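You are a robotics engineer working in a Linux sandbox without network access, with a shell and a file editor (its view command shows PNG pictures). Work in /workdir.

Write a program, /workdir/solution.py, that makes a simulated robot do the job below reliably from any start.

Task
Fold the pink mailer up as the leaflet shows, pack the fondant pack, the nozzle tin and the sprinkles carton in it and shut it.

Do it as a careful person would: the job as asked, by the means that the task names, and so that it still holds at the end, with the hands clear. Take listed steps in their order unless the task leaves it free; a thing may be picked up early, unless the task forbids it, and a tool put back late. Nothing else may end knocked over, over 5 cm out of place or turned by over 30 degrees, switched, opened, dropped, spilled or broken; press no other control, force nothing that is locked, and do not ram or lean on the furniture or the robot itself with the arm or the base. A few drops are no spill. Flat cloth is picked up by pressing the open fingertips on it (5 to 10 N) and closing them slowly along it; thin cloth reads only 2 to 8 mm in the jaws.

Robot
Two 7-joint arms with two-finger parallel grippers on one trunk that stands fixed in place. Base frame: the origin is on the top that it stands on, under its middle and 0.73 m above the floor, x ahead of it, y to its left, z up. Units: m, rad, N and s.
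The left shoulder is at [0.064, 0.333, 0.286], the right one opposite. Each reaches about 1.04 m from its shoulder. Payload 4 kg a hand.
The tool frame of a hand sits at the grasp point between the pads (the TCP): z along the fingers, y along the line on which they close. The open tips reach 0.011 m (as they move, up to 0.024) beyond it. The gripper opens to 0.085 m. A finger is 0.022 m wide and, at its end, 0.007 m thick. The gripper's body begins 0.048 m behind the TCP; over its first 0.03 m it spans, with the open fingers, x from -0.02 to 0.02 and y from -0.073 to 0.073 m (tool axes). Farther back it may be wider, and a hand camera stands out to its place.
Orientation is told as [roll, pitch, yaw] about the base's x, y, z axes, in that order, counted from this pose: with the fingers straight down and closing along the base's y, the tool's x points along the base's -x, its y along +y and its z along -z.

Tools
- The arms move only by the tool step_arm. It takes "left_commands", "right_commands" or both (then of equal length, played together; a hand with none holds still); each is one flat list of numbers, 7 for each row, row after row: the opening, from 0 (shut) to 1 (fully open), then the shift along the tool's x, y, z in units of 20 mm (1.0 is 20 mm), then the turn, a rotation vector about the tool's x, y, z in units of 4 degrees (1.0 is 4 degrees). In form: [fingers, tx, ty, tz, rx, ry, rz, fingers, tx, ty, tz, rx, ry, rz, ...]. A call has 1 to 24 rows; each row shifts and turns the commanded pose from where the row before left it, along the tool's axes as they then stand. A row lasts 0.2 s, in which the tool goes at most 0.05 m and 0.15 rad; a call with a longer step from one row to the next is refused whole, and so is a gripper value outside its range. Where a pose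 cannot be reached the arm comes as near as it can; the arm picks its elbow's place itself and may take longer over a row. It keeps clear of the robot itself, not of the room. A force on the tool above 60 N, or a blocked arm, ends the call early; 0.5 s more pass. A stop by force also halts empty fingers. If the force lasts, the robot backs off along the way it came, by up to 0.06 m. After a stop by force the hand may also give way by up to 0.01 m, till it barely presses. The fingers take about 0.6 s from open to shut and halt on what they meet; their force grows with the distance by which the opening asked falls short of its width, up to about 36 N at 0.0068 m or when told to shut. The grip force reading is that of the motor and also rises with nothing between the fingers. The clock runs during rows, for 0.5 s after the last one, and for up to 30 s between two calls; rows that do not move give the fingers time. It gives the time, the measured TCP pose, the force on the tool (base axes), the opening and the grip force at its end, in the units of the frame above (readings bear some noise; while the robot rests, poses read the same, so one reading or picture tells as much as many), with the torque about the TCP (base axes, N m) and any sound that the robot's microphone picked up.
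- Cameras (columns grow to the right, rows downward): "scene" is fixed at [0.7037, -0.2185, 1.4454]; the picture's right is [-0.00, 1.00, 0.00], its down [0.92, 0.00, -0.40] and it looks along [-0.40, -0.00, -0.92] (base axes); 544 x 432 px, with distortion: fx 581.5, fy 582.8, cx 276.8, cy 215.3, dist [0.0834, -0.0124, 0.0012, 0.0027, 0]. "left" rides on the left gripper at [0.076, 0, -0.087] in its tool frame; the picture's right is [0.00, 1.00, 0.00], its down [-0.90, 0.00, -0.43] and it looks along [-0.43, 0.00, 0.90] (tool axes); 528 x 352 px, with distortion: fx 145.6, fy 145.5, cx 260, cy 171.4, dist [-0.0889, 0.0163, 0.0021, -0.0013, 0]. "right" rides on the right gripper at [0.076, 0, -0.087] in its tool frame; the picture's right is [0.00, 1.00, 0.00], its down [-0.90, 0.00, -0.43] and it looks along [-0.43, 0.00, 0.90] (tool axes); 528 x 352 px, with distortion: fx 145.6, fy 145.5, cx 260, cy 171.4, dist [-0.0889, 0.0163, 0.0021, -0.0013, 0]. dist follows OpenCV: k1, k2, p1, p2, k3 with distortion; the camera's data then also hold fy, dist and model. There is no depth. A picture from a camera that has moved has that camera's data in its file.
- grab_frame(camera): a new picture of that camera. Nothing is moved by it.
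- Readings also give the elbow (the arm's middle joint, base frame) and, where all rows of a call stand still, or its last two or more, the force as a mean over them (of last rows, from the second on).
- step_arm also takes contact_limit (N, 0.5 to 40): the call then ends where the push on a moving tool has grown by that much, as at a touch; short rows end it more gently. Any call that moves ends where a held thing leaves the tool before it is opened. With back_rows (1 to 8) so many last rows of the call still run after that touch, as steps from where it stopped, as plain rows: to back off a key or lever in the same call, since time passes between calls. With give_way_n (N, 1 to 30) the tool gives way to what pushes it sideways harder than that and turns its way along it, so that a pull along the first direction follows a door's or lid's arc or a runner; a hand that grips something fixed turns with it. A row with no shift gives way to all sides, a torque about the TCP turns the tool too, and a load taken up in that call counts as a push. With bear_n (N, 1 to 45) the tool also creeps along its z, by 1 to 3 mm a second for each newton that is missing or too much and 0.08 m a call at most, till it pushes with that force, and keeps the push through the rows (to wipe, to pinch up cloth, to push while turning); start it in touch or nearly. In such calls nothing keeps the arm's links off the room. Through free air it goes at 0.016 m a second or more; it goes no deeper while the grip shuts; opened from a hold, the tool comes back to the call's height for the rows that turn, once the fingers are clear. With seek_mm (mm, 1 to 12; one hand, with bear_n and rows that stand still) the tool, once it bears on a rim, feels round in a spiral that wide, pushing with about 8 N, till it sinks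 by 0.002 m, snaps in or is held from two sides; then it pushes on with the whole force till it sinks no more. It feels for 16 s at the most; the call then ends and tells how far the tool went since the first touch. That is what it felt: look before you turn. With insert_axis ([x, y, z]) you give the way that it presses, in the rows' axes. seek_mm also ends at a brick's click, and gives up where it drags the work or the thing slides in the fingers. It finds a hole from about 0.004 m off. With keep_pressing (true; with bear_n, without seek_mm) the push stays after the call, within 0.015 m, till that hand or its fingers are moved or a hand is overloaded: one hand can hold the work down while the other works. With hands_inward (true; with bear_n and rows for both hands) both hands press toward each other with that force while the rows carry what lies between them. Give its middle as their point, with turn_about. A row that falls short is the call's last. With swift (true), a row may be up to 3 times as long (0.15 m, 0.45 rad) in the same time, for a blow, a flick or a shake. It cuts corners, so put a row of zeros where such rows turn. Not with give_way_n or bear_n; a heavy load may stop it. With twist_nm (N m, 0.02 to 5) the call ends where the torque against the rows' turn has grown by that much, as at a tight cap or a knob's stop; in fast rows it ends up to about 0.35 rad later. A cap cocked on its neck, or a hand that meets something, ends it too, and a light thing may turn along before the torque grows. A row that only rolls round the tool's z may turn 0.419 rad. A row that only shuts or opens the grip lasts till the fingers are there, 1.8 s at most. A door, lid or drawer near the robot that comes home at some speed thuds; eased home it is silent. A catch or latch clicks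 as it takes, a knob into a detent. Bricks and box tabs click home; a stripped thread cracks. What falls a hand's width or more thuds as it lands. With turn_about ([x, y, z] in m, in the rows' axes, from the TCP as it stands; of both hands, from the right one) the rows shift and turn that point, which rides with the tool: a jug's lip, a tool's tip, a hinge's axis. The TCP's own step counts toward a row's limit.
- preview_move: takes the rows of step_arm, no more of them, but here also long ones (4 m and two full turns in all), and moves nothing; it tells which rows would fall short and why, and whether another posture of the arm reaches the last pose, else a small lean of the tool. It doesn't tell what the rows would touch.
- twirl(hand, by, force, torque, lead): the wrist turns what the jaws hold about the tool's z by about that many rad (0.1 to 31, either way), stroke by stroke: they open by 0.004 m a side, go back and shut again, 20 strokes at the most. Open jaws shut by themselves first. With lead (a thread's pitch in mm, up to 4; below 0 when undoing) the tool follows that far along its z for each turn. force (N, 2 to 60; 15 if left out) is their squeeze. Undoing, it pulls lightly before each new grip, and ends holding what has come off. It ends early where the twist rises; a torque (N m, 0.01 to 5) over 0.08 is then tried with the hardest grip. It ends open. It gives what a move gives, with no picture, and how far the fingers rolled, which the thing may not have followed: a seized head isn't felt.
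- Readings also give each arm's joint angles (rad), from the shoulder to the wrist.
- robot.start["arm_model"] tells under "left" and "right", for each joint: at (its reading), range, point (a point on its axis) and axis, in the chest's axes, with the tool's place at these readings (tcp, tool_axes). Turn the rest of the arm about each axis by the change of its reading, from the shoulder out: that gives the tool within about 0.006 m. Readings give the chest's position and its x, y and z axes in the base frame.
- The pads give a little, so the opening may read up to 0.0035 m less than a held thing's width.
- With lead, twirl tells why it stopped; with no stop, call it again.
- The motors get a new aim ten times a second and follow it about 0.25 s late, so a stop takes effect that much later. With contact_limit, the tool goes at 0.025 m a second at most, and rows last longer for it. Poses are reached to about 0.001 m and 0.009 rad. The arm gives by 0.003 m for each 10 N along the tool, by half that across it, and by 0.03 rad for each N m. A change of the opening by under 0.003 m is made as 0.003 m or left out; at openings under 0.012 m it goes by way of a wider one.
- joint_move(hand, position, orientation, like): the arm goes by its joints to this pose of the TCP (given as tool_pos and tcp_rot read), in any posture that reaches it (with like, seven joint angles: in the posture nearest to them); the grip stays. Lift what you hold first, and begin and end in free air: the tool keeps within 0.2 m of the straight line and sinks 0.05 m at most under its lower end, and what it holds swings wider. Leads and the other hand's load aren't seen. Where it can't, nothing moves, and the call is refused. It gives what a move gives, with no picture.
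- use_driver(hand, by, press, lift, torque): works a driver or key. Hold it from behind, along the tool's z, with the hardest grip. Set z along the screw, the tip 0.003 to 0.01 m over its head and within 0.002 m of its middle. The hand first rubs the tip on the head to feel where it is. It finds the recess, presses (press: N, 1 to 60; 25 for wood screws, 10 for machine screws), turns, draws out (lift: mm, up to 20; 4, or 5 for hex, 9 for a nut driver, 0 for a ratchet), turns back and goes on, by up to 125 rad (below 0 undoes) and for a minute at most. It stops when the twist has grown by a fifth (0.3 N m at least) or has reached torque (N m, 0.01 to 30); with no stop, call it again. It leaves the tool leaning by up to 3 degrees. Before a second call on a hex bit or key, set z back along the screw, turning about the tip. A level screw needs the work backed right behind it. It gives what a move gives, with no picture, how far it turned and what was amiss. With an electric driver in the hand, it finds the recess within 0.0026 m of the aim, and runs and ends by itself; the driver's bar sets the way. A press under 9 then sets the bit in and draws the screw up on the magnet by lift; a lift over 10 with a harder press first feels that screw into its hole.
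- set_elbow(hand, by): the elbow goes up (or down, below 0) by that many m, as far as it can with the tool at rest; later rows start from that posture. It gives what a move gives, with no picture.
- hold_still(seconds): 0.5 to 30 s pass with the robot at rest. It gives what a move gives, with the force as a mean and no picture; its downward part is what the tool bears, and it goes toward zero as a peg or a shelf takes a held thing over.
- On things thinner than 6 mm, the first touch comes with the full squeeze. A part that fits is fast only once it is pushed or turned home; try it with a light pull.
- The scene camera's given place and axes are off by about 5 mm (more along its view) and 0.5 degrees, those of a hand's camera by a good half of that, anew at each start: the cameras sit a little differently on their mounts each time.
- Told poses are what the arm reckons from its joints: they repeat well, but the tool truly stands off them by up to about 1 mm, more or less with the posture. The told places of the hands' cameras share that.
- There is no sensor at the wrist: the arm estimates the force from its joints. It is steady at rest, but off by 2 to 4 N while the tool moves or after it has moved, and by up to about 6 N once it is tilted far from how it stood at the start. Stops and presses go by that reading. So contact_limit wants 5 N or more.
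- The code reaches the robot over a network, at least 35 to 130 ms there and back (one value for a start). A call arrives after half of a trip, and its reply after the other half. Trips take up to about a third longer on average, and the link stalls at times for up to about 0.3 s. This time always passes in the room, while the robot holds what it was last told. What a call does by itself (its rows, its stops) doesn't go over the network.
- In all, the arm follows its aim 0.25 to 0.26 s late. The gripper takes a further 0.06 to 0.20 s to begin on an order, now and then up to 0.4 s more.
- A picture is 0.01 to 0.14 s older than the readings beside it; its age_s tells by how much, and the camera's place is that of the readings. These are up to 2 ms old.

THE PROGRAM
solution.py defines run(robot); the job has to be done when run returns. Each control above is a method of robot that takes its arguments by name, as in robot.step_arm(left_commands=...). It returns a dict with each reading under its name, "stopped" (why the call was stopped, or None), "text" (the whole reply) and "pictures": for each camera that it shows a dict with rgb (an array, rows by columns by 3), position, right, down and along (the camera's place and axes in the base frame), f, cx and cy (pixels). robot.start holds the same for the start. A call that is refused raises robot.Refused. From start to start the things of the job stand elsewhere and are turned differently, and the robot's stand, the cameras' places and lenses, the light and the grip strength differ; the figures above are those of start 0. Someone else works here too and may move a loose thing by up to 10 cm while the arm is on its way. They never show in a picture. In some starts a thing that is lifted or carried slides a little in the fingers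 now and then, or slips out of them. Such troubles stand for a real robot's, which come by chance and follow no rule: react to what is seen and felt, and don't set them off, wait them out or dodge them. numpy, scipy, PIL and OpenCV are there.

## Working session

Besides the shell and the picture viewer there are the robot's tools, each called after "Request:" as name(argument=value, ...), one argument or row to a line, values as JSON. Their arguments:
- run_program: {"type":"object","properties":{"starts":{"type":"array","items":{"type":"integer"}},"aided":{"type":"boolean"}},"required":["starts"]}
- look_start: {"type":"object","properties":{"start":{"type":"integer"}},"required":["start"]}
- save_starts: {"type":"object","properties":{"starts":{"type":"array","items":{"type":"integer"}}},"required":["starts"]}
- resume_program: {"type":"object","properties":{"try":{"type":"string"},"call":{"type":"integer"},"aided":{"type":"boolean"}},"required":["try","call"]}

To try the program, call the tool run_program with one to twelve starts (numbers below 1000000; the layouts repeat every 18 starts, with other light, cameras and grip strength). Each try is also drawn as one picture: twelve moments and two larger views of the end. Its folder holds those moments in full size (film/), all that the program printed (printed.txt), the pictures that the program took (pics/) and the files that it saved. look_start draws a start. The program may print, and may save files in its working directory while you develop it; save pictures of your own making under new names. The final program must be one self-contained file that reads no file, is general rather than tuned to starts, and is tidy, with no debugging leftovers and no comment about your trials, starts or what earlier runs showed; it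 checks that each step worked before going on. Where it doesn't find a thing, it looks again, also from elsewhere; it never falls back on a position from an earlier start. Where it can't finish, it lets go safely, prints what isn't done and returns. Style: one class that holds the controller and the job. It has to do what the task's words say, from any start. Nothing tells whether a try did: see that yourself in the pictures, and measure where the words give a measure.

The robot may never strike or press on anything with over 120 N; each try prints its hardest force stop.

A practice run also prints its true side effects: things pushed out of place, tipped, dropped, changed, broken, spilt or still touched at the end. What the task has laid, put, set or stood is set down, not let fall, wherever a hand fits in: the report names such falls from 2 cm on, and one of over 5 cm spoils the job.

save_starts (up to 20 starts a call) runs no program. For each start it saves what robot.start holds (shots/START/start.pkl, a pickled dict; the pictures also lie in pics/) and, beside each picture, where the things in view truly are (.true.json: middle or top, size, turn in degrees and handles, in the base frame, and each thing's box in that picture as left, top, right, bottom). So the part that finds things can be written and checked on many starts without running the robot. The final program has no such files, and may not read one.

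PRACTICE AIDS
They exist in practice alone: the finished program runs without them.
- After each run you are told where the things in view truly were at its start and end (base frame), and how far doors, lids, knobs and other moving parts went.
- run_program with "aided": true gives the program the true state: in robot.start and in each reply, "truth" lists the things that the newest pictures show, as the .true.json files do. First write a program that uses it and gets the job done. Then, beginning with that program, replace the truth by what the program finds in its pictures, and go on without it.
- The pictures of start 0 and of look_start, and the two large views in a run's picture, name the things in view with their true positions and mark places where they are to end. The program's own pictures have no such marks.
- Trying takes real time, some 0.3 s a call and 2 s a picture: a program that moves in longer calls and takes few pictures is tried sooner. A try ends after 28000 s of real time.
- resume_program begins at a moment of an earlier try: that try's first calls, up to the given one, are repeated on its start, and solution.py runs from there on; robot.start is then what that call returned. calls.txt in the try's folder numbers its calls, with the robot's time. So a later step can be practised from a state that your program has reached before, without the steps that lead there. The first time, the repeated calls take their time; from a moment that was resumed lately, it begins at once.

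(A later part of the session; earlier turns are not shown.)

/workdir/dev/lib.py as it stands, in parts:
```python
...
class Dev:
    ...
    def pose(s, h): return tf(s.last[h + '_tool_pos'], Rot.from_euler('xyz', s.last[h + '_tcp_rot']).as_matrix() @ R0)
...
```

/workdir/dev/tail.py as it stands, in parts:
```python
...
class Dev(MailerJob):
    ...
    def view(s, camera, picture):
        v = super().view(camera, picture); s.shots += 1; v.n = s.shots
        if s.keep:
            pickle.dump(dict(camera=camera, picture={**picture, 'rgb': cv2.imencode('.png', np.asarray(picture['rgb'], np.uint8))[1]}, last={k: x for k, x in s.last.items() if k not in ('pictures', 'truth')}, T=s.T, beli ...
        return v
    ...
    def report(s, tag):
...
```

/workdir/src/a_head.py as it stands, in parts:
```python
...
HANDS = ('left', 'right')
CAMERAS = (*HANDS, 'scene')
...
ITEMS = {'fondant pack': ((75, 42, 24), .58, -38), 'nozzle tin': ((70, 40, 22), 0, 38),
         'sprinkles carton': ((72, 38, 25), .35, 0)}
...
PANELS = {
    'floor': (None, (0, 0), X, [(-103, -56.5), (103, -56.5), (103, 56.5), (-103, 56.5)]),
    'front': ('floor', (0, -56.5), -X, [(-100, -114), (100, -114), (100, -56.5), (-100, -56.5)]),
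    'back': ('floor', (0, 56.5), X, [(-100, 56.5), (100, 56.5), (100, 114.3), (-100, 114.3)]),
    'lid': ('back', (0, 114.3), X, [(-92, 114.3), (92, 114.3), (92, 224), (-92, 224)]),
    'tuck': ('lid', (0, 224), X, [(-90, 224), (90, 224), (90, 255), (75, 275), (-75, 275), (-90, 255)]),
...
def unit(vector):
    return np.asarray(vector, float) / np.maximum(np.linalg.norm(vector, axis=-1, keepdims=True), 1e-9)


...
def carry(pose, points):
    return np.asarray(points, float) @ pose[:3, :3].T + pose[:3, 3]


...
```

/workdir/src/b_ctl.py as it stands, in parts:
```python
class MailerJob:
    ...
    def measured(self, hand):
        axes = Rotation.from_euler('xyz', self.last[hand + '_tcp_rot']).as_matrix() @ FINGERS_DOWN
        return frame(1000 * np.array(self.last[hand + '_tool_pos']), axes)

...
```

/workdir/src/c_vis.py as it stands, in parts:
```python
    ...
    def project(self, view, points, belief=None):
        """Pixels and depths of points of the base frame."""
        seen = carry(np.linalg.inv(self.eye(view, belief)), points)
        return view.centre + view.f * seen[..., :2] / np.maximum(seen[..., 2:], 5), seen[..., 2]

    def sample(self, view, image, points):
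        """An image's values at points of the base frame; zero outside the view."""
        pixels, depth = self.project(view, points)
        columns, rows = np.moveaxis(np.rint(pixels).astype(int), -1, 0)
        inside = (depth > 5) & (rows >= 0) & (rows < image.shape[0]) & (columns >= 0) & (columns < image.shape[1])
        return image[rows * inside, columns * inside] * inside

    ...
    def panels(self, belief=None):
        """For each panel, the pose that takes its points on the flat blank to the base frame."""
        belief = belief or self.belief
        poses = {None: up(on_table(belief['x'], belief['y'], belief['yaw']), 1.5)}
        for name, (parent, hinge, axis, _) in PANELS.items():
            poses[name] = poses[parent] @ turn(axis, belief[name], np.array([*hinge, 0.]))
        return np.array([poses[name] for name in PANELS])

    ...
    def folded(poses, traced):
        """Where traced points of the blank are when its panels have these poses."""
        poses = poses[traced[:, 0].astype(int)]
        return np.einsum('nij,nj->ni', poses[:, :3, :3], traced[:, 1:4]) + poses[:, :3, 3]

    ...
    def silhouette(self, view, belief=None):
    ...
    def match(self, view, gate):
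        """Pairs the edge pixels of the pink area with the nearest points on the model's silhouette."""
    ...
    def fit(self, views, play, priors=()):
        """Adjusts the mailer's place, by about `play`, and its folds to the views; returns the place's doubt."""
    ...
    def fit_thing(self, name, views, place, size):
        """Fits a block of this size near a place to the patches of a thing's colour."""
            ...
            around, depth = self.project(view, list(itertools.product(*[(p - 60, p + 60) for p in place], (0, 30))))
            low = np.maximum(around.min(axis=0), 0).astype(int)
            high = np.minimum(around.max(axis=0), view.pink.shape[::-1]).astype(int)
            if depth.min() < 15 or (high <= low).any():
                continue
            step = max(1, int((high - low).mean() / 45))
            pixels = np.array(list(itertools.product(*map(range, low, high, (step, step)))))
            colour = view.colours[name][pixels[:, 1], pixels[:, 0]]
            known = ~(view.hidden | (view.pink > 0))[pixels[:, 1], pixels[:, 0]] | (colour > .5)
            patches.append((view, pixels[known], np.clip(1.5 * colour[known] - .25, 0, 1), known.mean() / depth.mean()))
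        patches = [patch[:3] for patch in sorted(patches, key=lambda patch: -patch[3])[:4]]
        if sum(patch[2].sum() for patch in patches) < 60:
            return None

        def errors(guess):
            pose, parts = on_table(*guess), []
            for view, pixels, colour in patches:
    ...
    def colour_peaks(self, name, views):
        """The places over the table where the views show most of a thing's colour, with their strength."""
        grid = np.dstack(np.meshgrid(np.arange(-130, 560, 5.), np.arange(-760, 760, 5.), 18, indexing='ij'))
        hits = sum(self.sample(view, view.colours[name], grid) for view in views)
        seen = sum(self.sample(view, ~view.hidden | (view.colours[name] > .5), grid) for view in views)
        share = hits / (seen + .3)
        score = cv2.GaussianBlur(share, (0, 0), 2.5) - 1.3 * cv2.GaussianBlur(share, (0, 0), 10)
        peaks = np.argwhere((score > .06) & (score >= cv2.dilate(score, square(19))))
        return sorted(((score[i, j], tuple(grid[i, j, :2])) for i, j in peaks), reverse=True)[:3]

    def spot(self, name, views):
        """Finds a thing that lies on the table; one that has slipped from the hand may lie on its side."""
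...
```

Request:
run_program(
  starts=[0,5,10,13,17],
  aided=true,
)

```text
start 0: the program ran to its end; ended at 22 s after 14 calls; force stops 0; side effects: none; picture: runs/042_start0/film.png
truly, at the start (base frame, m): pink mailer middle [0.159, -0.081, 0.002], turned 68.0 degrees; fondant pack middle [0.109, -0.622, 0.012], turned -168.0 degrees; pink mailer inside top [0.155, -0.08, 0.003], turned 68.0 degrees; nozzle tin middle [0.305, 0.212, 0.011], turned 64.0 degrees; pink mailer right front ear middle [0.284, 0.002, 0.002], turned to -0.0 degrees (shut 90.0, open 0.0); pink mailer front wall middle [0.238, -0.114, 0.002], turned to 0.0 degrees (shut 90.0, open 0.0); pink mailer right outer wall middle [0.209, 0.041, 0.002], turned to -0.0 degrees (shut 90.0, open 0.0); pink mailer right wall top middle [0.221, 0.071, 0.002], turned to 0.0 degrees (shut 90.0, open 0.0); pink mailer right inner wall middle [0.233, 0.101, 0.002], turned to 0.0 degrees (shut 90.0, open 0.0); pink mailer left front ear middle [0.19, -0.229, 0.002], turned to -0.0 degrees (shut 90.0, open 0.0); pink mailer right back ear middle [0.128, 0.066, 0.002], turned to 0.0 degrees (shut 90.0, open 0.0); pink mailer back wall middle [0.08, -0.049, 0.002], turned to -0.0 degrees (shut 90.0, open 0.0); pink mailer left outer wall middle [0.109, -0.204, 0.002], turned to -0.0 degrees (shut 90.0, open 0.0); pink mailer left wall top middle [0.097, -0.234, 0.002], turned to 0.0 degrees (shut 90.0, open 0.0)
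truly, at the end (base frame, m): pink mailer middle [0.159, -0.081, 0.002], turned 68.0 degrees; fondant pack middle [0.109, -0.622, 0.012], turned -168.0 degrees; pink mailer inside top [0.155, -0.08, 0.003], turned 68.0 degrees; nozzle tin middle [0.305, 0.212, 0.011], turned 64.0 degrees; sprinkles carton middle [0.006, 0.182, 0.013], turned -155.0 degrees; pink mailer left front ear middle [0.19, -0.229, 0.002], turned to -0.0 degrees (shut 90.0, open 0.0); pink mailer front wall middle [0.238, -0.114, 0.002], turned to 0.0 degrees (shut 90.0, open 0.0); pink mailer right inner wall middle [0.233, 0.101, 0.002], turned to 0.0 degrees (shut 90.0, open 0.0); pink mailer left outer wall middle [0.109, -0.204, 0.002], turned to -0.0 degrees (shut 90.0, open 0.0); pink mailer left wall top middle [0.097, -0.234, 0.002], turned to 0.0 degrees (shut 90.0, open 0.0); pink mailer left inner wall middle [0.085, -0.263, 0.002], turned to 0.0 degrees (shut 90.0, open 0.0); pink mailer right wall top middle [0.221, 0.071, 0.002], turned to 0.0 degrees (shut 90.0, open 0.0); pink mailer right outer wall middle [0.209, 0.041, 0.002], turned to -0.0 degrees (shut 90.0, open 0.0); pink mailer right front ear middle [0.284, 0.002, 0.002], turned to -0.0 degrees (shut 90.0, open 0.0); pink mailer right back ear middle [0.128, 0.066, 0.002], turned to 0.0 degrees (shut 90.0, open 0.0); pink mailer left back ear middle [0.034, -0.165, 0.002], turned to 0.0 degrees (shut 90.0, open 0.0)
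truly, parts that move: pink mailer right front ear turns from 90 (shut) to 0 (open) degrees: -0 at the start, -0 to -0 on the way, -0 at the end; pink mailer front wall turns from 90 (shut) to 0 (open) degrees: 0 at the start, 0 to 0 on the way, 0 at the end; pink mailer right outer wall turns from 90 (shut) to 0 (open) degrees: -0 at the start, -0 to -0 on the way, -0 at the end; pink mailer right wall top turns from 90 (shut) to 0 (open) degrees: 0 at the start, 0 to 0 on the way, 0 at the end; pink mailer right inner wall turns from 90 (shut) to 0 (open) degrees: 0 at the start, 0 to 0 on the way, 0 at the end; pink mailer left front ear turns from 90 (shut) to 0 (open) degrees: -0 at the start, -0 to -0 on the way, -0 at the end; pink mailer right back ear turns from 90 (shut) to 0 (open) degrees: 0 at the start, 0 to 0 on the way, 0 at the end; pink mailer back wall turns from 90 (shut) to 0 (open) degrees: -0 at the start, -0 to -0 on the way, -0 at the end
survey t21 v12 at[159.9 -81.2  67.8] err[ 0.9 -0.2  0. ]
   fondant pack [ 109. -622.   12.] -168.0 err [3.2 3.2 2.3] m0.25
   nozzle tin [305. 212.  11.] 64.0 err [-0.2  0.1  0.4] m0.06
   sprinkles carton [  6. 182.  13.] -155.0 err [ 0.9 -0.6  0.2] m0.02
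700 [[1.84, -0.25, -2.76, 0.04, -0.11, -0.13, 0.04], [1.7, 1.04, 0.39, -0.04, 0.12, 0.04, -0.22], [-0.76, 1.07, 0.93, 0.02, -0.11, 0.11, -0.2]] 63.16828441619873

start 5: the program crashed; ended at 73 s after 38 calls; force stops 0; side effects: none; picture: runs/042_start5/film.png
truly, at the start (base frame, m): pink mailer middle [0.169, 0.113, 0.002], turned -80.0 degrees; fondant pack middle [0.0, 0.55, 0.012], turned -140.0 degrees; pink mailer inside top [0.173, 0.113, 0.003], turned -80.0 degrees; nozzle tin middle [0.107, -0.192, 0.011], turned 125.0 degrees; sprinkles carton middle [0.282, -0.186, 0.013], turned 33.0 degrees; pink mailer right lid wing middle [0.357, 0.031, 0.002], turned to 0.0 degrees (shut 90.0, open 0.0); leaflet middle [0.482, 0.548, 0.133], turned -92.0 degrees; pink mailer right back ear middle [0.274, 0.005, 0.002], turned to 0.0 degrees (shut 90.0, open 0.0); pink mailer lid middle [0.336, 0.143, 0.002], turned to -0.0 degrees (shut 90.0, open 0.0); pink mailer tuck flap middle [0.415, 0.157, 0.002], turned to -0.0 degrees (shut 90.0, open 0.0); pink mailer back wall middle [0.253, 0.128, 0.002], turned to -0.0 degrees (shut 90.0, open 0.0); pink mailer right outer wall middle [0.192, -0.018, 0.002], turned to -0.0 degrees (shut 90.0, open 0.0); pink mailer right wall top middle [0.198, -0.05, 0.002], turned to 0.0 degrees (shut 90.0, open 0.0); pink mailer right inner wall middle [0.204, -0.081, 0.002], turned to 0.0 degrees (shut 90.0, open 0.0); pink mailer left lid wing middle [0.316, 0.254, 0.002], turned to 0.0 degrees (shut 90.0, open 0.0); pink mailer left back ear middle [0.23, 0.25, 0.002], turned to 0.0 degrees (shut 90.0, open 0.0)
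truly, at the end (base frame, m): pink mailer middle [0.169, 0.113, 0.002], turned -80.0 degrees; fondant pack middle [0.0, 0.55, 0.012], turned -140.0 degrees; pink mailer inside top [0.173, 0.113, 0.003], turned -80.0 degrees; nozzle tin middle [0.107, -0.192, 0.011], turned 125.0 degrees; sprinkles carton middle [0.282, -0.186, 0.013], turned 33.0 degrees; pink mailer left lid wing middle [0.316, 0.254, 0.002], turned to 0.0 degrees (shut 90.0, open 0.0); pink mailer left back ear middle [0.23, 0.25, 0.002], turned to 0.0 degrees (shut 90.0, open 0.0); pink mailer lid middle [0.336, 0.143, 0.002], turned to -0.0 degrees (shut 90.0, open 0.0); pink mailer tuck flap middle [0.415, 0.157, 0.002], turned to -0.0 degrees (shut 90.0, open 0.0); pink mailer back wall middle [0.253, 0.128, 0.002], turned to -0.0 degrees (shut 90.0, open 0.0); pink mailer left wall top middle [0.14, 0.275, 0.002], turned to 0.0 degrees (shut 90.0, open 0.0); pink mailer left outer wall middle [0.145, 0.243, 0.002], turned to -0.0 degrees (shut 90.0, open 0.0); pink mailer left inner wall middle [0.134, 0.306, 0.002], turned to 0.0 degrees (shut 90.0, open 0.0); leaflet middle [0.482, 0.548, 0.133], turned -92.0 degrees; pink mailer right inner wall middle [0.204, -0.081, 0.002], turned to 0.0 degrees (shut 90.0, open 0.0); pink mailer right lid wing middle [0.357, 0.031, 0.002], turned to 0.0 degrees (shut 90.0, open 0.0)
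truly, parts that move: pink mailer right lid wing turns from 90 (shut) to 0 (open) degrees: 0 at the start, 0 to 0 on the way, 0 at the end; pink mailer right back ear turns from 90 (shut) to 0 (open) degrees: 0 at the start, 0 to 0 on the way, 0 at the end; pink mailer lid turns from 90 (shut) to 0 (open) degrees: -0 at the start, -0 to -0 on the way, -0 at the end; pink mailer tuck flap turns from 90 (shut) to 0 (open) degrees: -0 at the start, -0 to -0 on the way, -0 at the end; pink mailer back wall turns from 90 (shut) to 0 (open) degrees: -0 at the start, -0 to -0 on the way, -0 at the end; pink mailer right outer wall turns from 90 (shut) to 0 (open) degrees: -0 at the start, -0 to -0 on the way, -0 at the end; pink mailer right wall top turns from 90 (shut) to 0 (open) degrees: 0 at the start, 0 to 0 on the way, 0 at the end; pink mailer right inner wall turns from 90 (shut) to 0 (open) degrees: 0 at the start, 0 to 0 on the way, 0 at the end
Traceback (most recent call last):
  File "solution.py", line 724, in run
    d = Dev(robot); t = time.time(); d.survey(); d.report('survey'); d.thing_errors(); print(d.room, np.array([[d.belief[c, i] for i in (*range(6), 'blur')] for c in CAMERAS]).round(2).tolist(), time.time() - t)
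                                     ~~~~~~~~^^
  File "solution.py", line 658, in survey
    self.find(name, views)
    ~~~~~~~~~^^^^^^^^^^^^^
  File "solution.py", line 676, in find
    raise RuntimeError(f'the {name} is not found')
RuntimeError: the fondant pack is not found

start 10: the program crashed; ended at 96 s after 38 calls; force stops 0; side effects: none; picture: runs/042_start10/film.png
truly, at the start (base frame, m): pink mailer middle [0.195, 0.157, 0.002], turned -79.0 degrees; fondant pack middle [0.107, 0.545, 0.012], turned -101.0 degrees; pink mailer inside top [0.199, 0.158, 0.003], turned -79.0 degrees; nozzle tin middle [0.13, -0.185, 0.011], turned -176.0 degrees; sprinkles carton middle [0.07, -0.095, 0.013], turned 60.0 degrees; leaflet middle [0.482, 0.603, 0.133], turned -96.0 degrees; pink mailer right lid wing middle [0.383, 0.079, 0.002], turned to 0.0 degrees (shut 90.0, open 0.0); pink mailer right back ear middle [0.301, 0.051, 0.002], turned to 0.0 degrees (shut 90.0, open 0.0); pink mailer right wall top middle [0.226, -0.005, 0.002], turned to 0.0 degrees (shut 90.0, open 0.0); pink mailer right inner wall middle [0.232, -0.036, 0.002], turned to 0.0 degrees (shut 90.0, open 0.0); pink mailer right outer wall middle [0.22, 0.027, 0.002], turned to -0.0 degrees (shut 90.0, open 0.0); pink mailer lid middle [0.361, 0.19, 0.002], turned to -0.0 degrees (shut 90.0, open 0.0); pink mailer back wall middle [0.279, 0.174, 0.002], turned to -0.0 degrees (shut 90.0, open 0.0); pink mailer tuck flap middle [0.44, 0.205, 0.002], turned to -0.0 degrees (shut 90.0, open 0.0); pink mailer right front ear middle [0.136, 0.019, 0.002], turned to -0.0 degrees (shut 90.0, open 0.0); pink mailer left lid wing middle [0.34, 0.301, 0.002], turned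 to 0.0 degrees (shut 90.0, open 0.0)
truly, at the end (base frame, m): pink mailer middle [0.195, 0.157, 0.002], turned -79.0 degrees; fondant pack middle [0.107, 0.545, 0.012], turned -101.0 degrees; pink mailer inside top [0.199, 0.158, 0.003], turned -79.0 degrees; nozzle tin middle [0.13, -0.185, 0.011], turned -176.0 degrees; sprinkles carton middle [0.07, -0.095, 0.013], turned 60.0 degrees; pink mailer left lid wing middle [0.34, 0.301, 0.002], turned to 0.0 degrees (shut 90.0, open 0.0); pink mailer left back ear middle [0.253, 0.296, 0.002], turned to 0.0 degrees (shut 90.0, open 0.0); pink mailer lid middle [0.361, 0.19, 0.002], turned to -0.0 degrees (shut 90.0, open 0.0); pink mailer back wall middle [0.279, 0.174, 0.002], turned to -0.0 degrees (shut 90.0, open 0.0); pink mailer tuck flap middle [0.44, 0.205, 0.002], turned to -0.0 degrees (shut 90.0, open 0.0); pink mailer left outer wall middle [0.169, 0.287, 0.002], turned to -0.0 degrees (shut 90.0, open 0.0); pink mailer left wall top middle [0.163, 0.319, 0.002], turned to 0.0 degrees (shut 90.0, open 0.0); pink mailer left inner wall middle [0.157, 0.35, 0.002], turned to 0.0 degrees (shut 90.0, open 0.0); pink mailer right lid wing middle [0.383, 0.079, 0.002], turned to 0.0 degrees (shut 90.0, open 0.0); pink mailer left front ear middle [0.088, 0.264, 0.002], turned to -0.0 degrees (shut 90.0, open 0.0); pink mailer right back ear middle [0.301, 0.051, 0.002], turned to 0.0 degrees (shut 90.0, open 0.0)
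truly, parts that move: pink mailer right lid wing turns from 90 (shut) to 0 (open) degrees: 0 at the start, 0 to 0 on the way, 0 at the end; pink mailer right back ear turns from 90 (shut) to 0 (open) degrees: 0 at the start, 0 to 0 on the way, 0 at the end; pink mailer right wall top turns from 90 (shut) to 0 (open) degrees: 0 at the start, 0 to 0 on the way, 0 at the end; pink mailer right inner wall turns from 90 (shut) to 0 (open) degrees: 0 at the start, 0 to 0 on the way, 0 at the end; pink mailer right outer wall turns from 90 (shut) to 0 (open) degrees: -0 at the start, -0 to -0 on the way, -0 at the end; pink mailer lid turns from 90 (shut) to 0 (open) degrees: -0 at the start, -0 to -0 on the way, -0 at the end; pink mailer back wall turns from 90 (shut) to 0 (open) degrees: -0 at the start, -0 to -0 on the way, -0 at the end; pink mailer tuck flap turns from 90 (shut) to 0 (open) degrees: -0 at the start, -0 to -0 on the way, -0 at the end
Traceback (most recent call last):
  File "solution.py", line 724, in run
    d = Dev(robot); t = time.time(); d.survey(); d.report('survey'); d.thing_errors(); print(d.room, np.array([[d.belief[c, i] for i in (*range(6), 'blur')] for c in CAMERAS]).round(2).tolist(), time.time() - t)
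                                     ~~~~~~~~^^
  File "solution.py", line 658, in survey
    self.find(name, views)
    ~~~~~~~~~^^^^^^^^^^^^^
  File "solution.py", line 676, in find
    raise RuntimeError(f'the {name} is not found')
RuntimeError: the sprinkles carton is not found

start 13: the program crashed; ended at 74 s after 38 calls; force stops 0; side effects: none; picture: runs/042_start13/film.png
truly, at the start (base frame, m): pink mailer middle [0.206, -0.144, 0.002], turned 60.0 degrees; fondant pack middle [0.231, -0.525, 0.012], turned -44.0 degrees; pink mailer inside top [0.202, -0.142, 0.003], turned 60.0 degrees; nozzle tin middle [0.278, 0.151, 0.011], turned -20.0 degrees; sprinkles carton middle [0.098, 0.193, 0.013], turned 162.0 degrees; pink mailer right front ear middle [0.341, -0.078, 0.002], turned to -0.0 degrees (shut 90.0, open 0.0); pink mailer right inner wall middle [0.304, 0.026, 0.002], turned to 0.0 degrees (shut 90.0, open 0.0); pink mailer left front ear middle [0.216, -0.294, 0.002], turned to -0.0 degrees (shut 90.0, open 0.0); pink mailer right wall top middle [0.289, -0.001, 0.002], turned to 0.0 degrees (shut 90.0, open 0.0); pink mailer right outer wall middle [0.272, -0.029, 0.002], turned to -0.0 degrees (shut 90.0, open 0.0); pink mailer front wall middle [0.28, -0.187, 0.002], turned to 0.0 degrees (shut 90.0, open 0.0)
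truly, at the end (base frame, m): pink mailer middle [0.206, -0.144, 0.002], turned 60.0 degrees; fondant pack middle [0.231, -0.525, 0.012], turned -44.0 degrees; pink mailer inside top [0.202, -0.142, 0.003], turned 60.0 degrees; nozzle tin middle [0.278, 0.151, 0.011], turned -20.0 degrees; sprinkles carton middle [0.098, 0.193, 0.013], turned 162.0 degrees; pink mailer left front ear middle [0.216, -0.294, 0.002], turned to -0.0 degrees (shut 90.0, open 0.0); pink mailer front wall middle [0.28, -0.187, 0.002], turned to 0.0 degrees (shut 90.0, open 0.0); pink mailer left outer wall middle [0.139, -0.259, 0.002], turned to -0.0 degrees (shut 90.0, open 0.0); pink mailer left wall top middle [0.123, -0.287, 0.002], turned to 0.0 degrees (shut 90.0, open 0.0); pink mailer right front ear middle [0.341, -0.078, 0.002], turned to -0.0 degrees (shut 90.0, open 0.0); pink mailer left inner wall middle [0.107, -0.314, 0.002], turned to 0.0 degrees (shut 90.0, open 0.0); pink mailer left back ear middle [0.07, -0.21, 0.002], turned to 0.0 degrees (shut 90.0, open 0.0); pink mailer right inner wall middle [0.304, 0.026, 0.002], turned to 0.0 degrees (shut 90.0, open 0.0); pink mailer right outer wall middle [0.272, -0.029, 0.002], turned to -0.0 degrees (shut 90.0, open 0.0); pink mailer back wall middle [0.132, -0.101, 0.002], turned to -0.0 degrees (shut 90.0, open 0.0); pink mailer right wall top middle [0.289, -0.001, 0.002], turned to 0.0 degrees (shut 90.0, open 0.0)
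truly, parts that move: pink mailer right front ear turns from 90 (shut) to 0 (open) degrees: -0 at the start, -0 to -0 on the way, -0 at the end; pink mailer right inner wall turns from 90 (shut) to 0 (open) degrees: 0 at the start, 0 to 0 on the way, 0 at the end; pink mailer left front ear turns from 90 (shut) to 0 (open) degrees: -0 at the start, -0 to -0 on the way, -0 at the end; pink mailer right wall top turns from 90 (shut) to 0 (open) degrees: 0 at the start, 0 to 0 on the way, 0 at the end; pink mailer right outer wall turns from 90 (shut) to 0 (open) degrees: -0 at the start, -0 to -0 on the way, -0 at the end; pink mailer front wall turns from 90 (shut) to 0 (open) degrees: 0 at the start, 0 to 0 on the way, 0 at the end; pink mailer left outer wall turns from 90 (shut) to 0 (open) degrees: -0 at the start, -0 to -0 on the way, -0 at the end; pink mailer left wall top turns from 90 (shut) to 0 (open) degrees: 0 at the start, 0 to 0 on the way, 0 at the end
Traceback (most recent call last):
  File "solution.py", line 724, in run
    d = Dev(robot); t = time.time(); d.survey(); d.report('survey'); d.thing_errors(); print(d.room, np.array([[d.belief[c, i] for i in (*range(6), 'blur')] for c in CAMERAS]).round(2).tolist(), time.time() - t)
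                                     ~~~~~~~~^^
  File "solution.py", line 658, in survey
    self.find(name, views)
    ~~~~~~~~~^^^^^^^^^^^^^
  File "solution.py", line 676, in find
    raise RuntimeError(f'the {name} is not found')
RuntimeError: the fondant pack is not found

start 17: the program crashed; ended at 76 s after 38 calls; force stops 0; side effects: none; picture: runs/042_start17/film.png
truly, at the start (base frame, m): pink mailer middle [0.253, -0.153, 0.002], turned 80.0 degrees; fondant pack middle [0.082, -0.568, 0.012], turned -22.0 degrees; pink mailer inside top [0.249, -0.152, 0.003], turned 80.0 degrees; sprinkles carton middle [0.089, 0.131, 0.013], turned -6.0 degrees; pink mailer right front ear middle [0.358, -0.045, 0.002], turned to -0.0 degrees (shut 90.0, open 0.0); pink mailer front wall middle [0.337, -0.168, 0.002], turned to 0.0 degrees (shut 90.0, open 0.0); pink mailer right wall top middle [0.282, 0.009, 0.002], turned to 0.0 degrees (shut 90.0, open 0.0); pink mailer right inner wall middle [0.288, 0.04, 0.002], turned to 0.0 degrees (shut 90.0, open 0.0); pink mailer right outer wall middle [0.276, -0.023, 0.002], turned to -0.0 degrees (shut 90.0, open 0.0); pink mailer left inner wall middle [0.218, -0.347, 0.002], turned to 0.0 degrees (shut 90.0, open 0.0); pink mailer left front ear middle [0.314, -0.291, 0.002], turned to -0.0 degrees (shut 90.0, open 0.0); pink mailer right back ear middle [0.192, -0.015, 0.002], turned to 0.0 degrees (shut 90.0, open 0.0)
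truly, at the end (base frame, m): pink mailer middle [0.253, -0.153, 0.002], turned 80.0 degrees; fondant pack middle [0.082, -0.568, 0.012], turned -22.0 degrees; pink mailer inside top [0.249, -0.152, 0.003], turned 80.0 degrees; nozzle tin middle [0.193, 0.161, 0.011], turned -140.0 degrees; sprinkles carton middle [0.089, 0.131, 0.013], turned -6.0 degrees; pink mailer left front ear middle [0.314, -0.291, 0.002], turned to -0.0 degrees (shut 90.0, open 0.0); pink mailer left outer wall middle [0.229, -0.284, 0.002], turned to -0.0 degrees (shut 90.0, open 0.0); pink mailer left wall top middle [0.224, -0.315, 0.002], turned to 0.0 degrees (shut 90.0, open 0.0); pink mailer left inner wall middle [0.218, -0.347, 0.002], turned to 0.0 degrees (shut 90.0, open 0.0); pink mailer front wall middle [0.337, -0.168, 0.002], turned to 0.0 degrees (shut 90.0, open 0.0); pink mailer left back ear middle [0.148, -0.261, 0.002], turned to 0.0 degrees (shut 90.0, open 0.0); pink mailer back wall middle [0.168, -0.138, 0.002], turned to -0.0 degrees (shut 90.0, open 0.0); pink mailer right front ear middle [0.358, -0.045, 0.002], turned to -0.0 degrees (shut 90.0, open 0.0); pink mailer right inner wall middle [0.288, 0.04, 0.002], turned to 0.0 degrees (shut 90.0, open 0.0); pink mailer left lid wing middle [0.065, -0.234, 0.002], turned to 0.0 degrees (shut 90.0, open 0.0); pink mailer right outer wall middle [0.276, -0.023, 0.002], turned to -0.0 degrees (shut 90.0, open 0.0)
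truly, parts that move: pink mailer right front ear turns from 90 (shut) to 0 (open) degrees: -0 at the start, -0 to -0 on the way, -0 at the end; pink mailer front wall turns from 90 (shut) to 0 (open) degrees: 0 at the start, 0 to 0 on the way, 0 at the end; pink mailer right wall top turns from 90 (shut) to 0 (open) degrees: 0 at the start, 0 to 0 on the way, 0 at the end; pink mailer right inner wall turns from 90 (shut) to 0 (open) degrees: 0 at the start, 0 to 0 on the way, 0 at the end; pink mailer right outer wall turns from 90 (shut) to 0 (open) degrees: -0 at the start, -0 to -0 on the way, -0 at the end; pink mailer left inner wall turns from 90 (shut) to 0 (open) degrees: 0 at the start, 0 to 0 on the way, 0 at the end; pink mailer left front ear turns from 90 (shut) to 0 (open) degrees: -0 at the start, -0 to -0 on the way, -0 at the end; pink mailer right back ear turns from 90 (shut) to 0 (open) degrees: 0 at the start, 0 to 0 on the way, 0 at the end
Traceback (most recent call last):
  File "solution.py", line 724, in run
    d = Dev(robot); t = time.time(); d.survey(); d.report('survey'); d.thing_errors(); print(d.room, np.array([[d.belief[c, i] for i in (*range(6), 'blur')] for c in CAMERAS]).round(2).tolist(), time.time() - t)
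                                     ~~~~~~~~^^
  File "solution.py", line 658, in survey
    self.find(name, views)
    ~~~~~~~~~^^^^^^^^^^^^^
  File "solution.py", line 676, in find
    raise RuntimeError(f'the {name} is not found')
RuntimeError: the fondant pack is not found
```

```bash
cd /workdir/dev; ls ../runs/042_start5 | head -8; cat > off.py <<'E'
import sys, json, pickle, glob, time, numpy as np, cv2
exec(''.join(open(f).read() for f in sorted(glob.glob('/workdir/src/[a-z]_*.py'))) + open('/workdir/dev/tail.py').read())
class Fake:
    class Refused(Exception): pass
    def __init__(s, start): s.start = start
def load(run, idx=None):
    fs = sorted(glob.glob(f'/workdir/runs/{run}/**/view*.pkl', recursive=True))
    return [pickle.load(open(f, 'rb')) for f in fs if idx is None or int(f[-7:-4]) in idx]
def make(D):
    o = Dev(Fake(D[0]['last'])); o.keep = False; vs = []; o.white = dict(D[0]['white'])
    for d in D:
        o.last = d['last']; p = dict(d['picture']); p['rgb'] = cv2.imdecode(p['rgb'], 1); v = o.view(d['camera'], p); v.rgb = p['rgb']; v.pic = p; vs.append(v)
    o.T = D[-1]['T']; o.belief = dict(D[-1]['belief']); o.expected = dict(D[-1]['expected']); o.target = {h: o.measured(h) for h in HANDS}
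    return o, vs
def straight(v):
    p = v.pic; K = np.array([[p['f'], 0, p['cx']], [0, p['fy'], p['cy']], [0, 0, 1.]]); P = np.array([[v.f, 0, v.centre[0]], [0, v.f, v.centre[1]], [0, 0, 1.]])
    return cv2.remap(v.rgb[..., ::-1].copy(), *cv2.initUndistortRectifyMap(K, np.array(p['dist'], float), None, P, v.pink.shape[::-1], cv2.CV_32FC1), 1)
def overlay(o, v, zoom=1, raw=False):
    im = straight(v)
    if not raw:
        im[v.pink > 0] = (200, 170, 255); im[v.blind] = im[v.blind] // 2 + np.uint8((40, 0, 0))
        for n, c in zip(ITEMS, ((200, 0, 150), (200, 200, 0), (0, 220, 255))): im[v.colours[n] > .5] = c
    im = cv2.resize(im, None, fx=zoom, fy=zoom, interpolation=cv2.INTER_LINEAR)
    m = cv2.resize(o.silhouette(v), None, fx=zoom, fy=zoom, interpolation=0); im[(m - cv2.erode(m, np.ones((3, 3)))) > 0] = (0, 150, 0)
    if not raw:
        for p in o.match(v, 1)[2]: im[int((p[1] + .5) * zoom), int((p[0] + .5) * zoom)] = (255, 0, 0)
    return im
def mont(ims, cols, fn='/workdir/v/m.png', sc=1):
    h = max(i.shape[0] for i in ims); w = max(i.shape[1] for i in ims); W = np.zeros((h * ((len(ims) + cols - 1) // cols), w * cols, 3), np.uint8)
    for j, i in enumerate(ims): W[j // cols * h:j // cols * h + i.shape[0], j % cols * w:j % cols * w + i.shape[1]] = i
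    cv2.imwrite(fn, cv2.resize(W, None, fx=sc, fy=sc, interpolation=cv2.INTER_AREA))
E
cat > o6.py <<'E'
from off import *
ims=[]
for n in (0,5,10,13,17):
    D=load(f'042_start{n}'); o,vs=make(D[:12]); o.T=D[-1]['T']
    if len(D)>12: o.belief=D[-1]['belief']; o.fresh=set(o.T); o.report(str(n))
    else:
        o.belief.update(x=160,y=-81,yaw=68); o.fit(vs,20,{(c,p):(0,s) for c in CAMERAS for p,s in zip((*range(6),'blur'),(2,2,2.5,.2,.2,.2,.3))})
    for k in ITEMS:
        c=1000*np.array(o.T[k]['centre']); t=o.fit_thing(k,vs,c[:2],ITEMS[k][0])
        print('  ',k,c,[(round(float(a),2),int(b[0]-c[0]),int(b[1]-c[1])) for a,b in o.colour_peaks(k,vs)], t and (round(t.misfit,2),t.pose[:2,3]-c[:2]))
    if n in (13,): ims+=[overlay(o,v) for v in vs[3:]]
mont(ims,3,sc=.9)
E
python3 o6.py
```

```text
calls.txt
film
film.png
pics
printed.txt
solution.py
view001.pkl
view002.pkl
   fondant pack [ 109. -622.   12.] [(0.48, 21, 27), (0.25, -169, 607), (0.23, -89, 612)] (np.float64(0.25), array([3.2, 3.1]))
   nozzle tin [305. 212.  11.] [(1.1, -300, -197), (0.55, 5, 3), (0.34, -260, 83)] (np.float64(0.06), array([-0.2,  0.1]))
   sprinkles carton [  6. 182.  13.] [(0.6, 14, 3)] (np.float64(0.02), array([ 0.9, -0.6]))
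5 t21 v12 at[169.7 112.9 -79.8] err[ 0.7 -0.1 -0.2]
   fondant pack [  0. 550.  12.] [(0.78, 20, -515), (0.61, 55, -260), (0.45, 25, -855)] (np.float64(0.17), array([-0.7,  0.9]))
   nozzle tin [ 107. -192.   11.] [(0.82, -42, -113), (0.57, -137, 172), (0.44, 13, 2)] (np.float64(0.18), array([0.2, 0.3]))
   sprinkles carton [ 282. -186.   13.] [(0.62, -12, -4), (0.13, -62, -539), (0.11, -77, -389)] (np.float64(0.02), array([-0.4,  0.4]))
10 t21 v12 at[196.  157.7 -79. ] err[ 1.   0.7 -0. ]
   fondant pack [107. 545.  12.] [(0.61, -62, -245), (0.56, -82, -855), (0.25, -17, -10)] (np.float64(0.22), array([1.4, 1.3]))
   nozzle tin [ 130. -185.   11.] [(0.71, -70, -120), (0.58, -125, 220), (0.48, 15, 5)] (np.float64(0.1), array([-1.7,  0.1]))
   sprinkles carton [ 70. -95.  13.] [(0.41, 10, -15), (0.32, 155, -575), (0.13, -150, 105)] (np.float64(0.63), array([-0.1,  1.6]))
13 t21 v12 at[ 206.6 -143.5   59.9] err[ 0.6  0.5 -0.2]
   fondant pack [ 231. -525.   12.] [(1.4, -191, 530), (1.37, -141, 205), (0.84, -146, 845)] (np.float64(0.23), array([0.4, 1.1]))
   nozzle tin [278. 151.  11.] [(0.83, -273, -146), (0.56, -3, -1), (0.2, -188, 179)] (np.float64(0.04), array([-0.3,  1.3]))
   sprinkles carton [ 98. 193.  13.] [(0.6, 17, -8)] (np.float64(0.02), array([0.1, 0. ]))
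17 t22 v12 at[ 252.6 -152.9   79.8] err[-0.4  0.1  0.2]
   fondant pack [  82. -568.   12.] [(1.29, -7, 263), (1.27, -67, 533), (1.14, 8, 883)] (np.float64(0.22), array([1.3, 1.2]))
   nozzle tin [193. 161.  11.] [(0.52, 2, -6), (0.47, -173, -131), (0.3, -98, 149)] (np.float64(0.07), array([ 0.3, -0.8]))
   sprinkles carton [ 89. 131.  13.] [(0.58, -14, 4)] (np.float64(0.02), array([-0.1,  0.4]))
```

View /workdir/v/m.png

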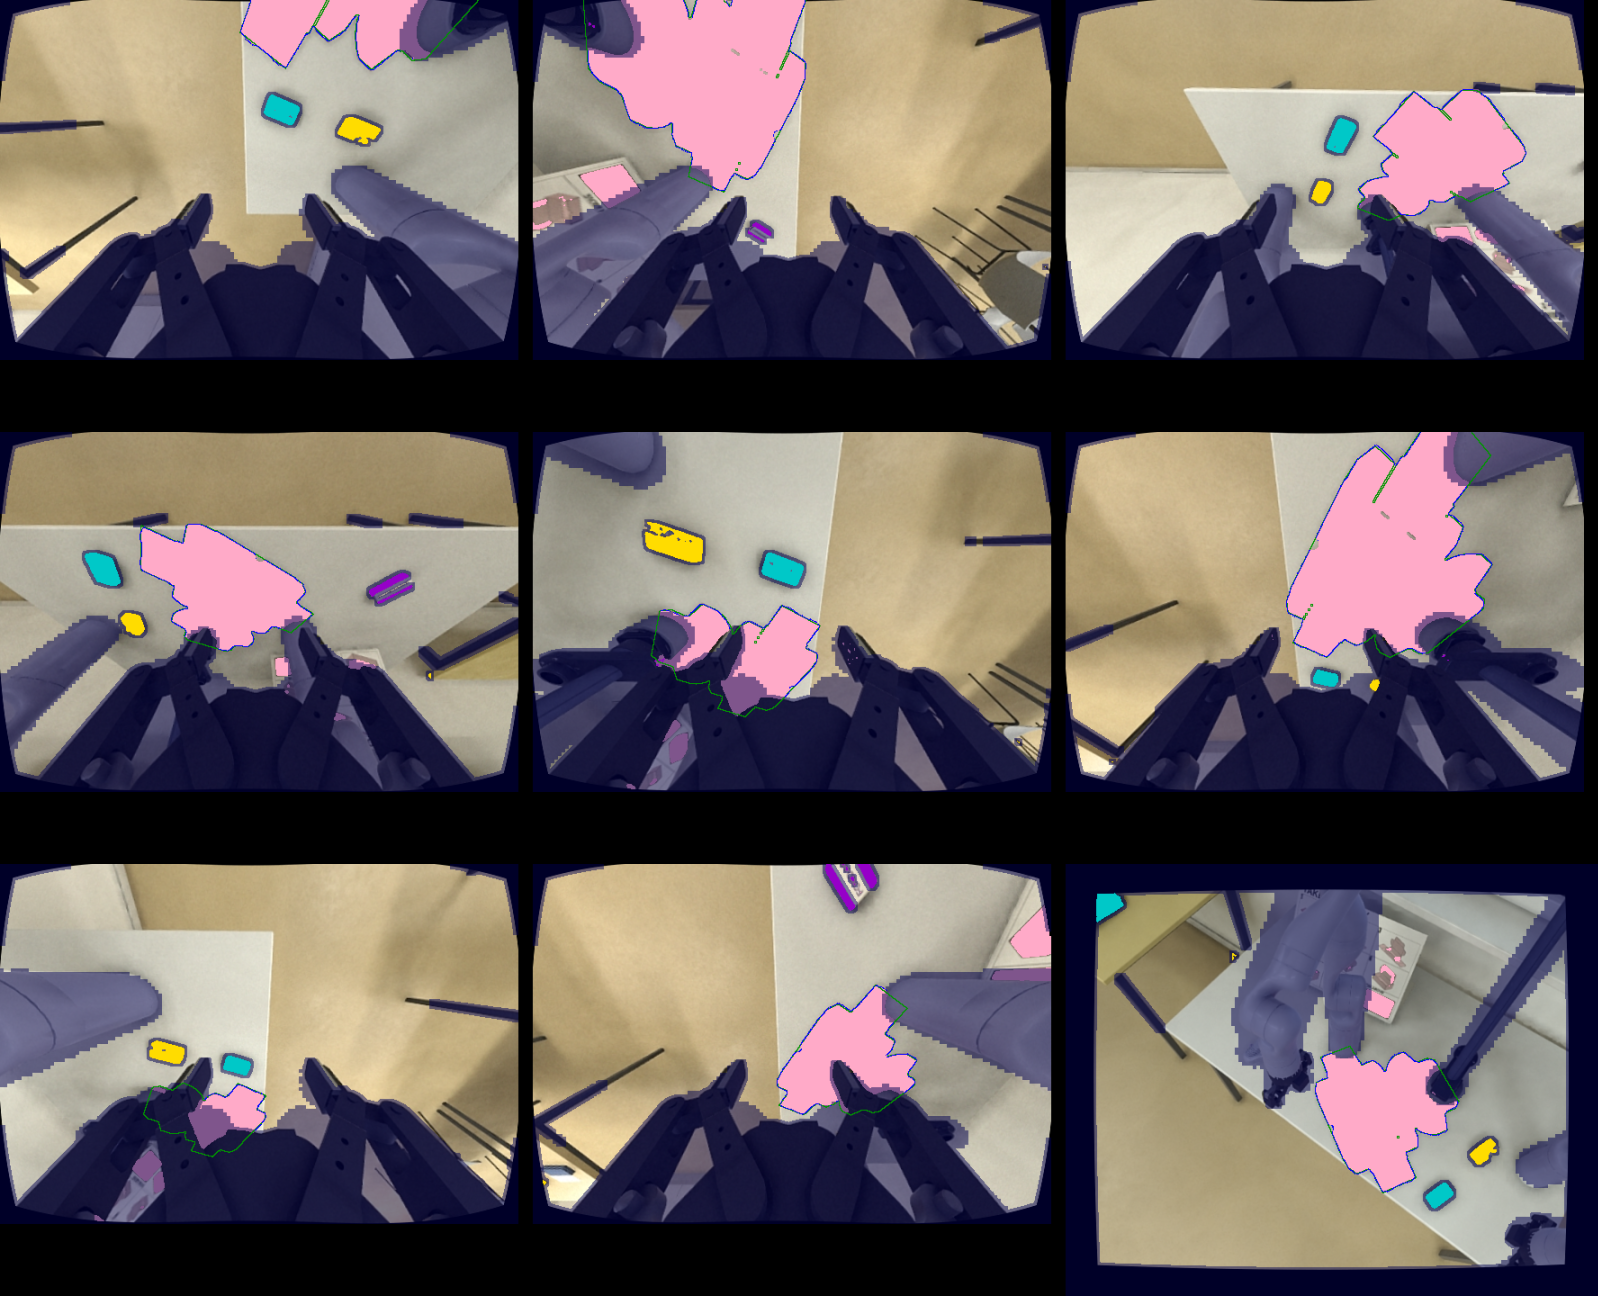

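```bash
cd /workdir; python3 - <<'E'
v=open('src/c_vis.py').read()
v=v.replace("hits = sum(self.sample(view, view.colours[name], grid) for view in views)","hits = sum(self.sample(view, view.colours[name] > .5, grid) for view in views)")
v=v.replace("share = hits / (seen + .3)","share = hits / (seen + 1.)")
v=v.replace("known = ~(view.hidden | (view.pink > 0))[pixels[:, 1], pixels[:, 0]] | (colour > .5)","others = [view.hidden, view.pink] + [view.colours[other] > .3 for other in ITEMS if other != name]\n            known = ~np.any([mask[pixels[:, 1], pixels[:, 0]] for mask in others], axis=0) | (colour > .5)")
open('src/c_vis.py','w').write(v)
E
cd dev; cat > o6.py <<'E'
from off import *
ims=[]; res={}
for n in (0,5,10,13,17):
    D=load(f'042_start{n}'); o,vs=make(D[:12]); o.T=D[-1]['T']
    if len(D)>12: o.belief=D[-1]['belief']
    else:
        o.belief.update(x=160,y=-81,yaw=68); o.fit(vs,20,{(c,p):(0,s) for c in CAMERAS for p,s in zip((*range(6),'blur'),(2,2,2.5,.2,.2,.2,.3))})
    for k in ITEMS:
        c=1000*np.array(o.T[k]['centre']); t0=time.time(); t=o.spot(k,vs)
        print('  ',k,[(round(float(a),2),int(b[0]-c[0]),int(b[1]-c[1])) for a,b in o.colour_peaks(k,vs)], t and (round(float(t.misfit),2),t.pose[:2,3]-c[:2]), round(time.time()-t0,1))
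        if n==10 and k[0]=='s':
            for v in vs:
                p=o.project(v,c)[0].astype(int); im=cv2.copyMakeBorder(overlay(o,v),45,45,45,45,0)[max(0,p[1]):max(0,p[1]+90),max(0,p[0]):max(0,p[0]+90)]
                if im.size: ims.append(cv2.resize(im,(180,180)))
    for v in vs:
        if v.camera=='scene': continue
        tr,nm,e=o.match(v,1)
        if not len(tr): continue
        P=o.panels(); px=o.project(v,o.folded(P,tr))[0]; g=np.sum((e-px)*nm,1)
        for t,gi,ni,pi in zip(tr,g,nm,px):
            name=list(PANELS)[int(t[0])]; ol=np.array(PANELS[name][3],float); p=t[1:3]; d=unit(np.roll(ol,-1,0)-ol); nn=d@[[0,1],[-1,0]]; j=np.abs(((p-ol)*nn).sum(1)).argmin()
            out=nn[j]*np.sign((p-ol.mean(0))@nn[j]); s=(o.project(v,carry(P[int(t[0])],t[1:4]+[*out,0]))[0]-pi)@ni
            if s>.45: res.setdefault((name if isinstance(name,str) else name[0],int(j)),[]).append((gi-o.belief[v.camera,'blur'])/s)
print({k:(round(float(np.median(r)),1),len(r)) for k,r in sorted(res.items()) if len(r)>30}); mont(ims,6)
E
python3 o6.py
```

```text
   fondant pack [(0.44, 6, 22)] (0.25, array([3.2, 3.1])) 2.2
   nozzle tin [(0.61, 0, -2)] (0.06, array([-0.2,  0.1])) 1.0
   sprinkles carton [(0.54, 14, 3)] (0.02, array([ 0.9, -0.6])) 2.1
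   fondant pack [(0.27, -20, 10)] (0.17, array([-0.9,  1.1])) 2.6
   nozzle tin [(0.57, 13, -3)] (0.18, array([0.2, 0.3])) 0.9
   sprinkles carton [(0.57, -12, -4)] (0.02, array([-0.4,  0.4])) 3.6
   fondant pack [(0.26, -17, -15)] (0.22, array([1.4, 1.3])) 2.1
   nozzle tin [(0.55, 10, 5)] (0.08, array([-1.3,  0.3])) 0.9
   sprinkles carton [(0.36, 15, -15)] None 2.3
   fondant pack [(0.22, 19, 20)] (0.23, array([0.6, 1. ])) 2.2
   nozzle tin [(0.6, 2, -1)] (0.04, array([-0.3,  1.3])) 1.0
   sprinkles carton [(0.55, 17, -8)] (0.02, array([0.1, 0. ])) 2.3
   fondant pack [(0.22, 23, 28)] (0.22, array([1.4, 1.3])) 2.3
   nozzle tin [(0.57, -3, -6)] (0.07, array([ 0.3, -0.8])) 0.9
   sprinkles carton [(0.53, -9, 4)] (0.02, array([-0.1,  0.4])) 2.3
{('back ear', 1): (1.6, 560), ('back ear', 2): (0.7, 655), ('back ear', 3): (-0.4, 622), ('front', 0): (-0.0, 2507), ('front ear', 1): (1.3, 717), ('front ear', 2): (0.8, 789), ('front ear', 3): (-0.2, 756), ('inner', 0): (-0.6, 1235), ('inner', 1): (0.3, 1639), ('inner', 2): (-0.8, 1180), ('lid', 1): (0.5, 47), ('outer', 0): (0.5, 308), ('outer', 2): (0.4, 305), ('rim', 0): (-0.2, 174), ('rim', 2): (-0.4, 169), ('tuck', 1): (-2.9, 262), ('tuck', 2): (-0.1, 161), ('tuck', 3): (-0.0, 948), ('tuck', 4): (-0.1, 183), ('tuck', 5): (-2.4, 246), ('wing', 0): (-0.9, 52), ('wing', 1): (-0.8, 438), ('wing', 2): (-0.2, 464), ('wing', 3): (0.9, 419), ('wing', 4): (1.6, 588), ('wing', 5): (0.3, 1072)}
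```

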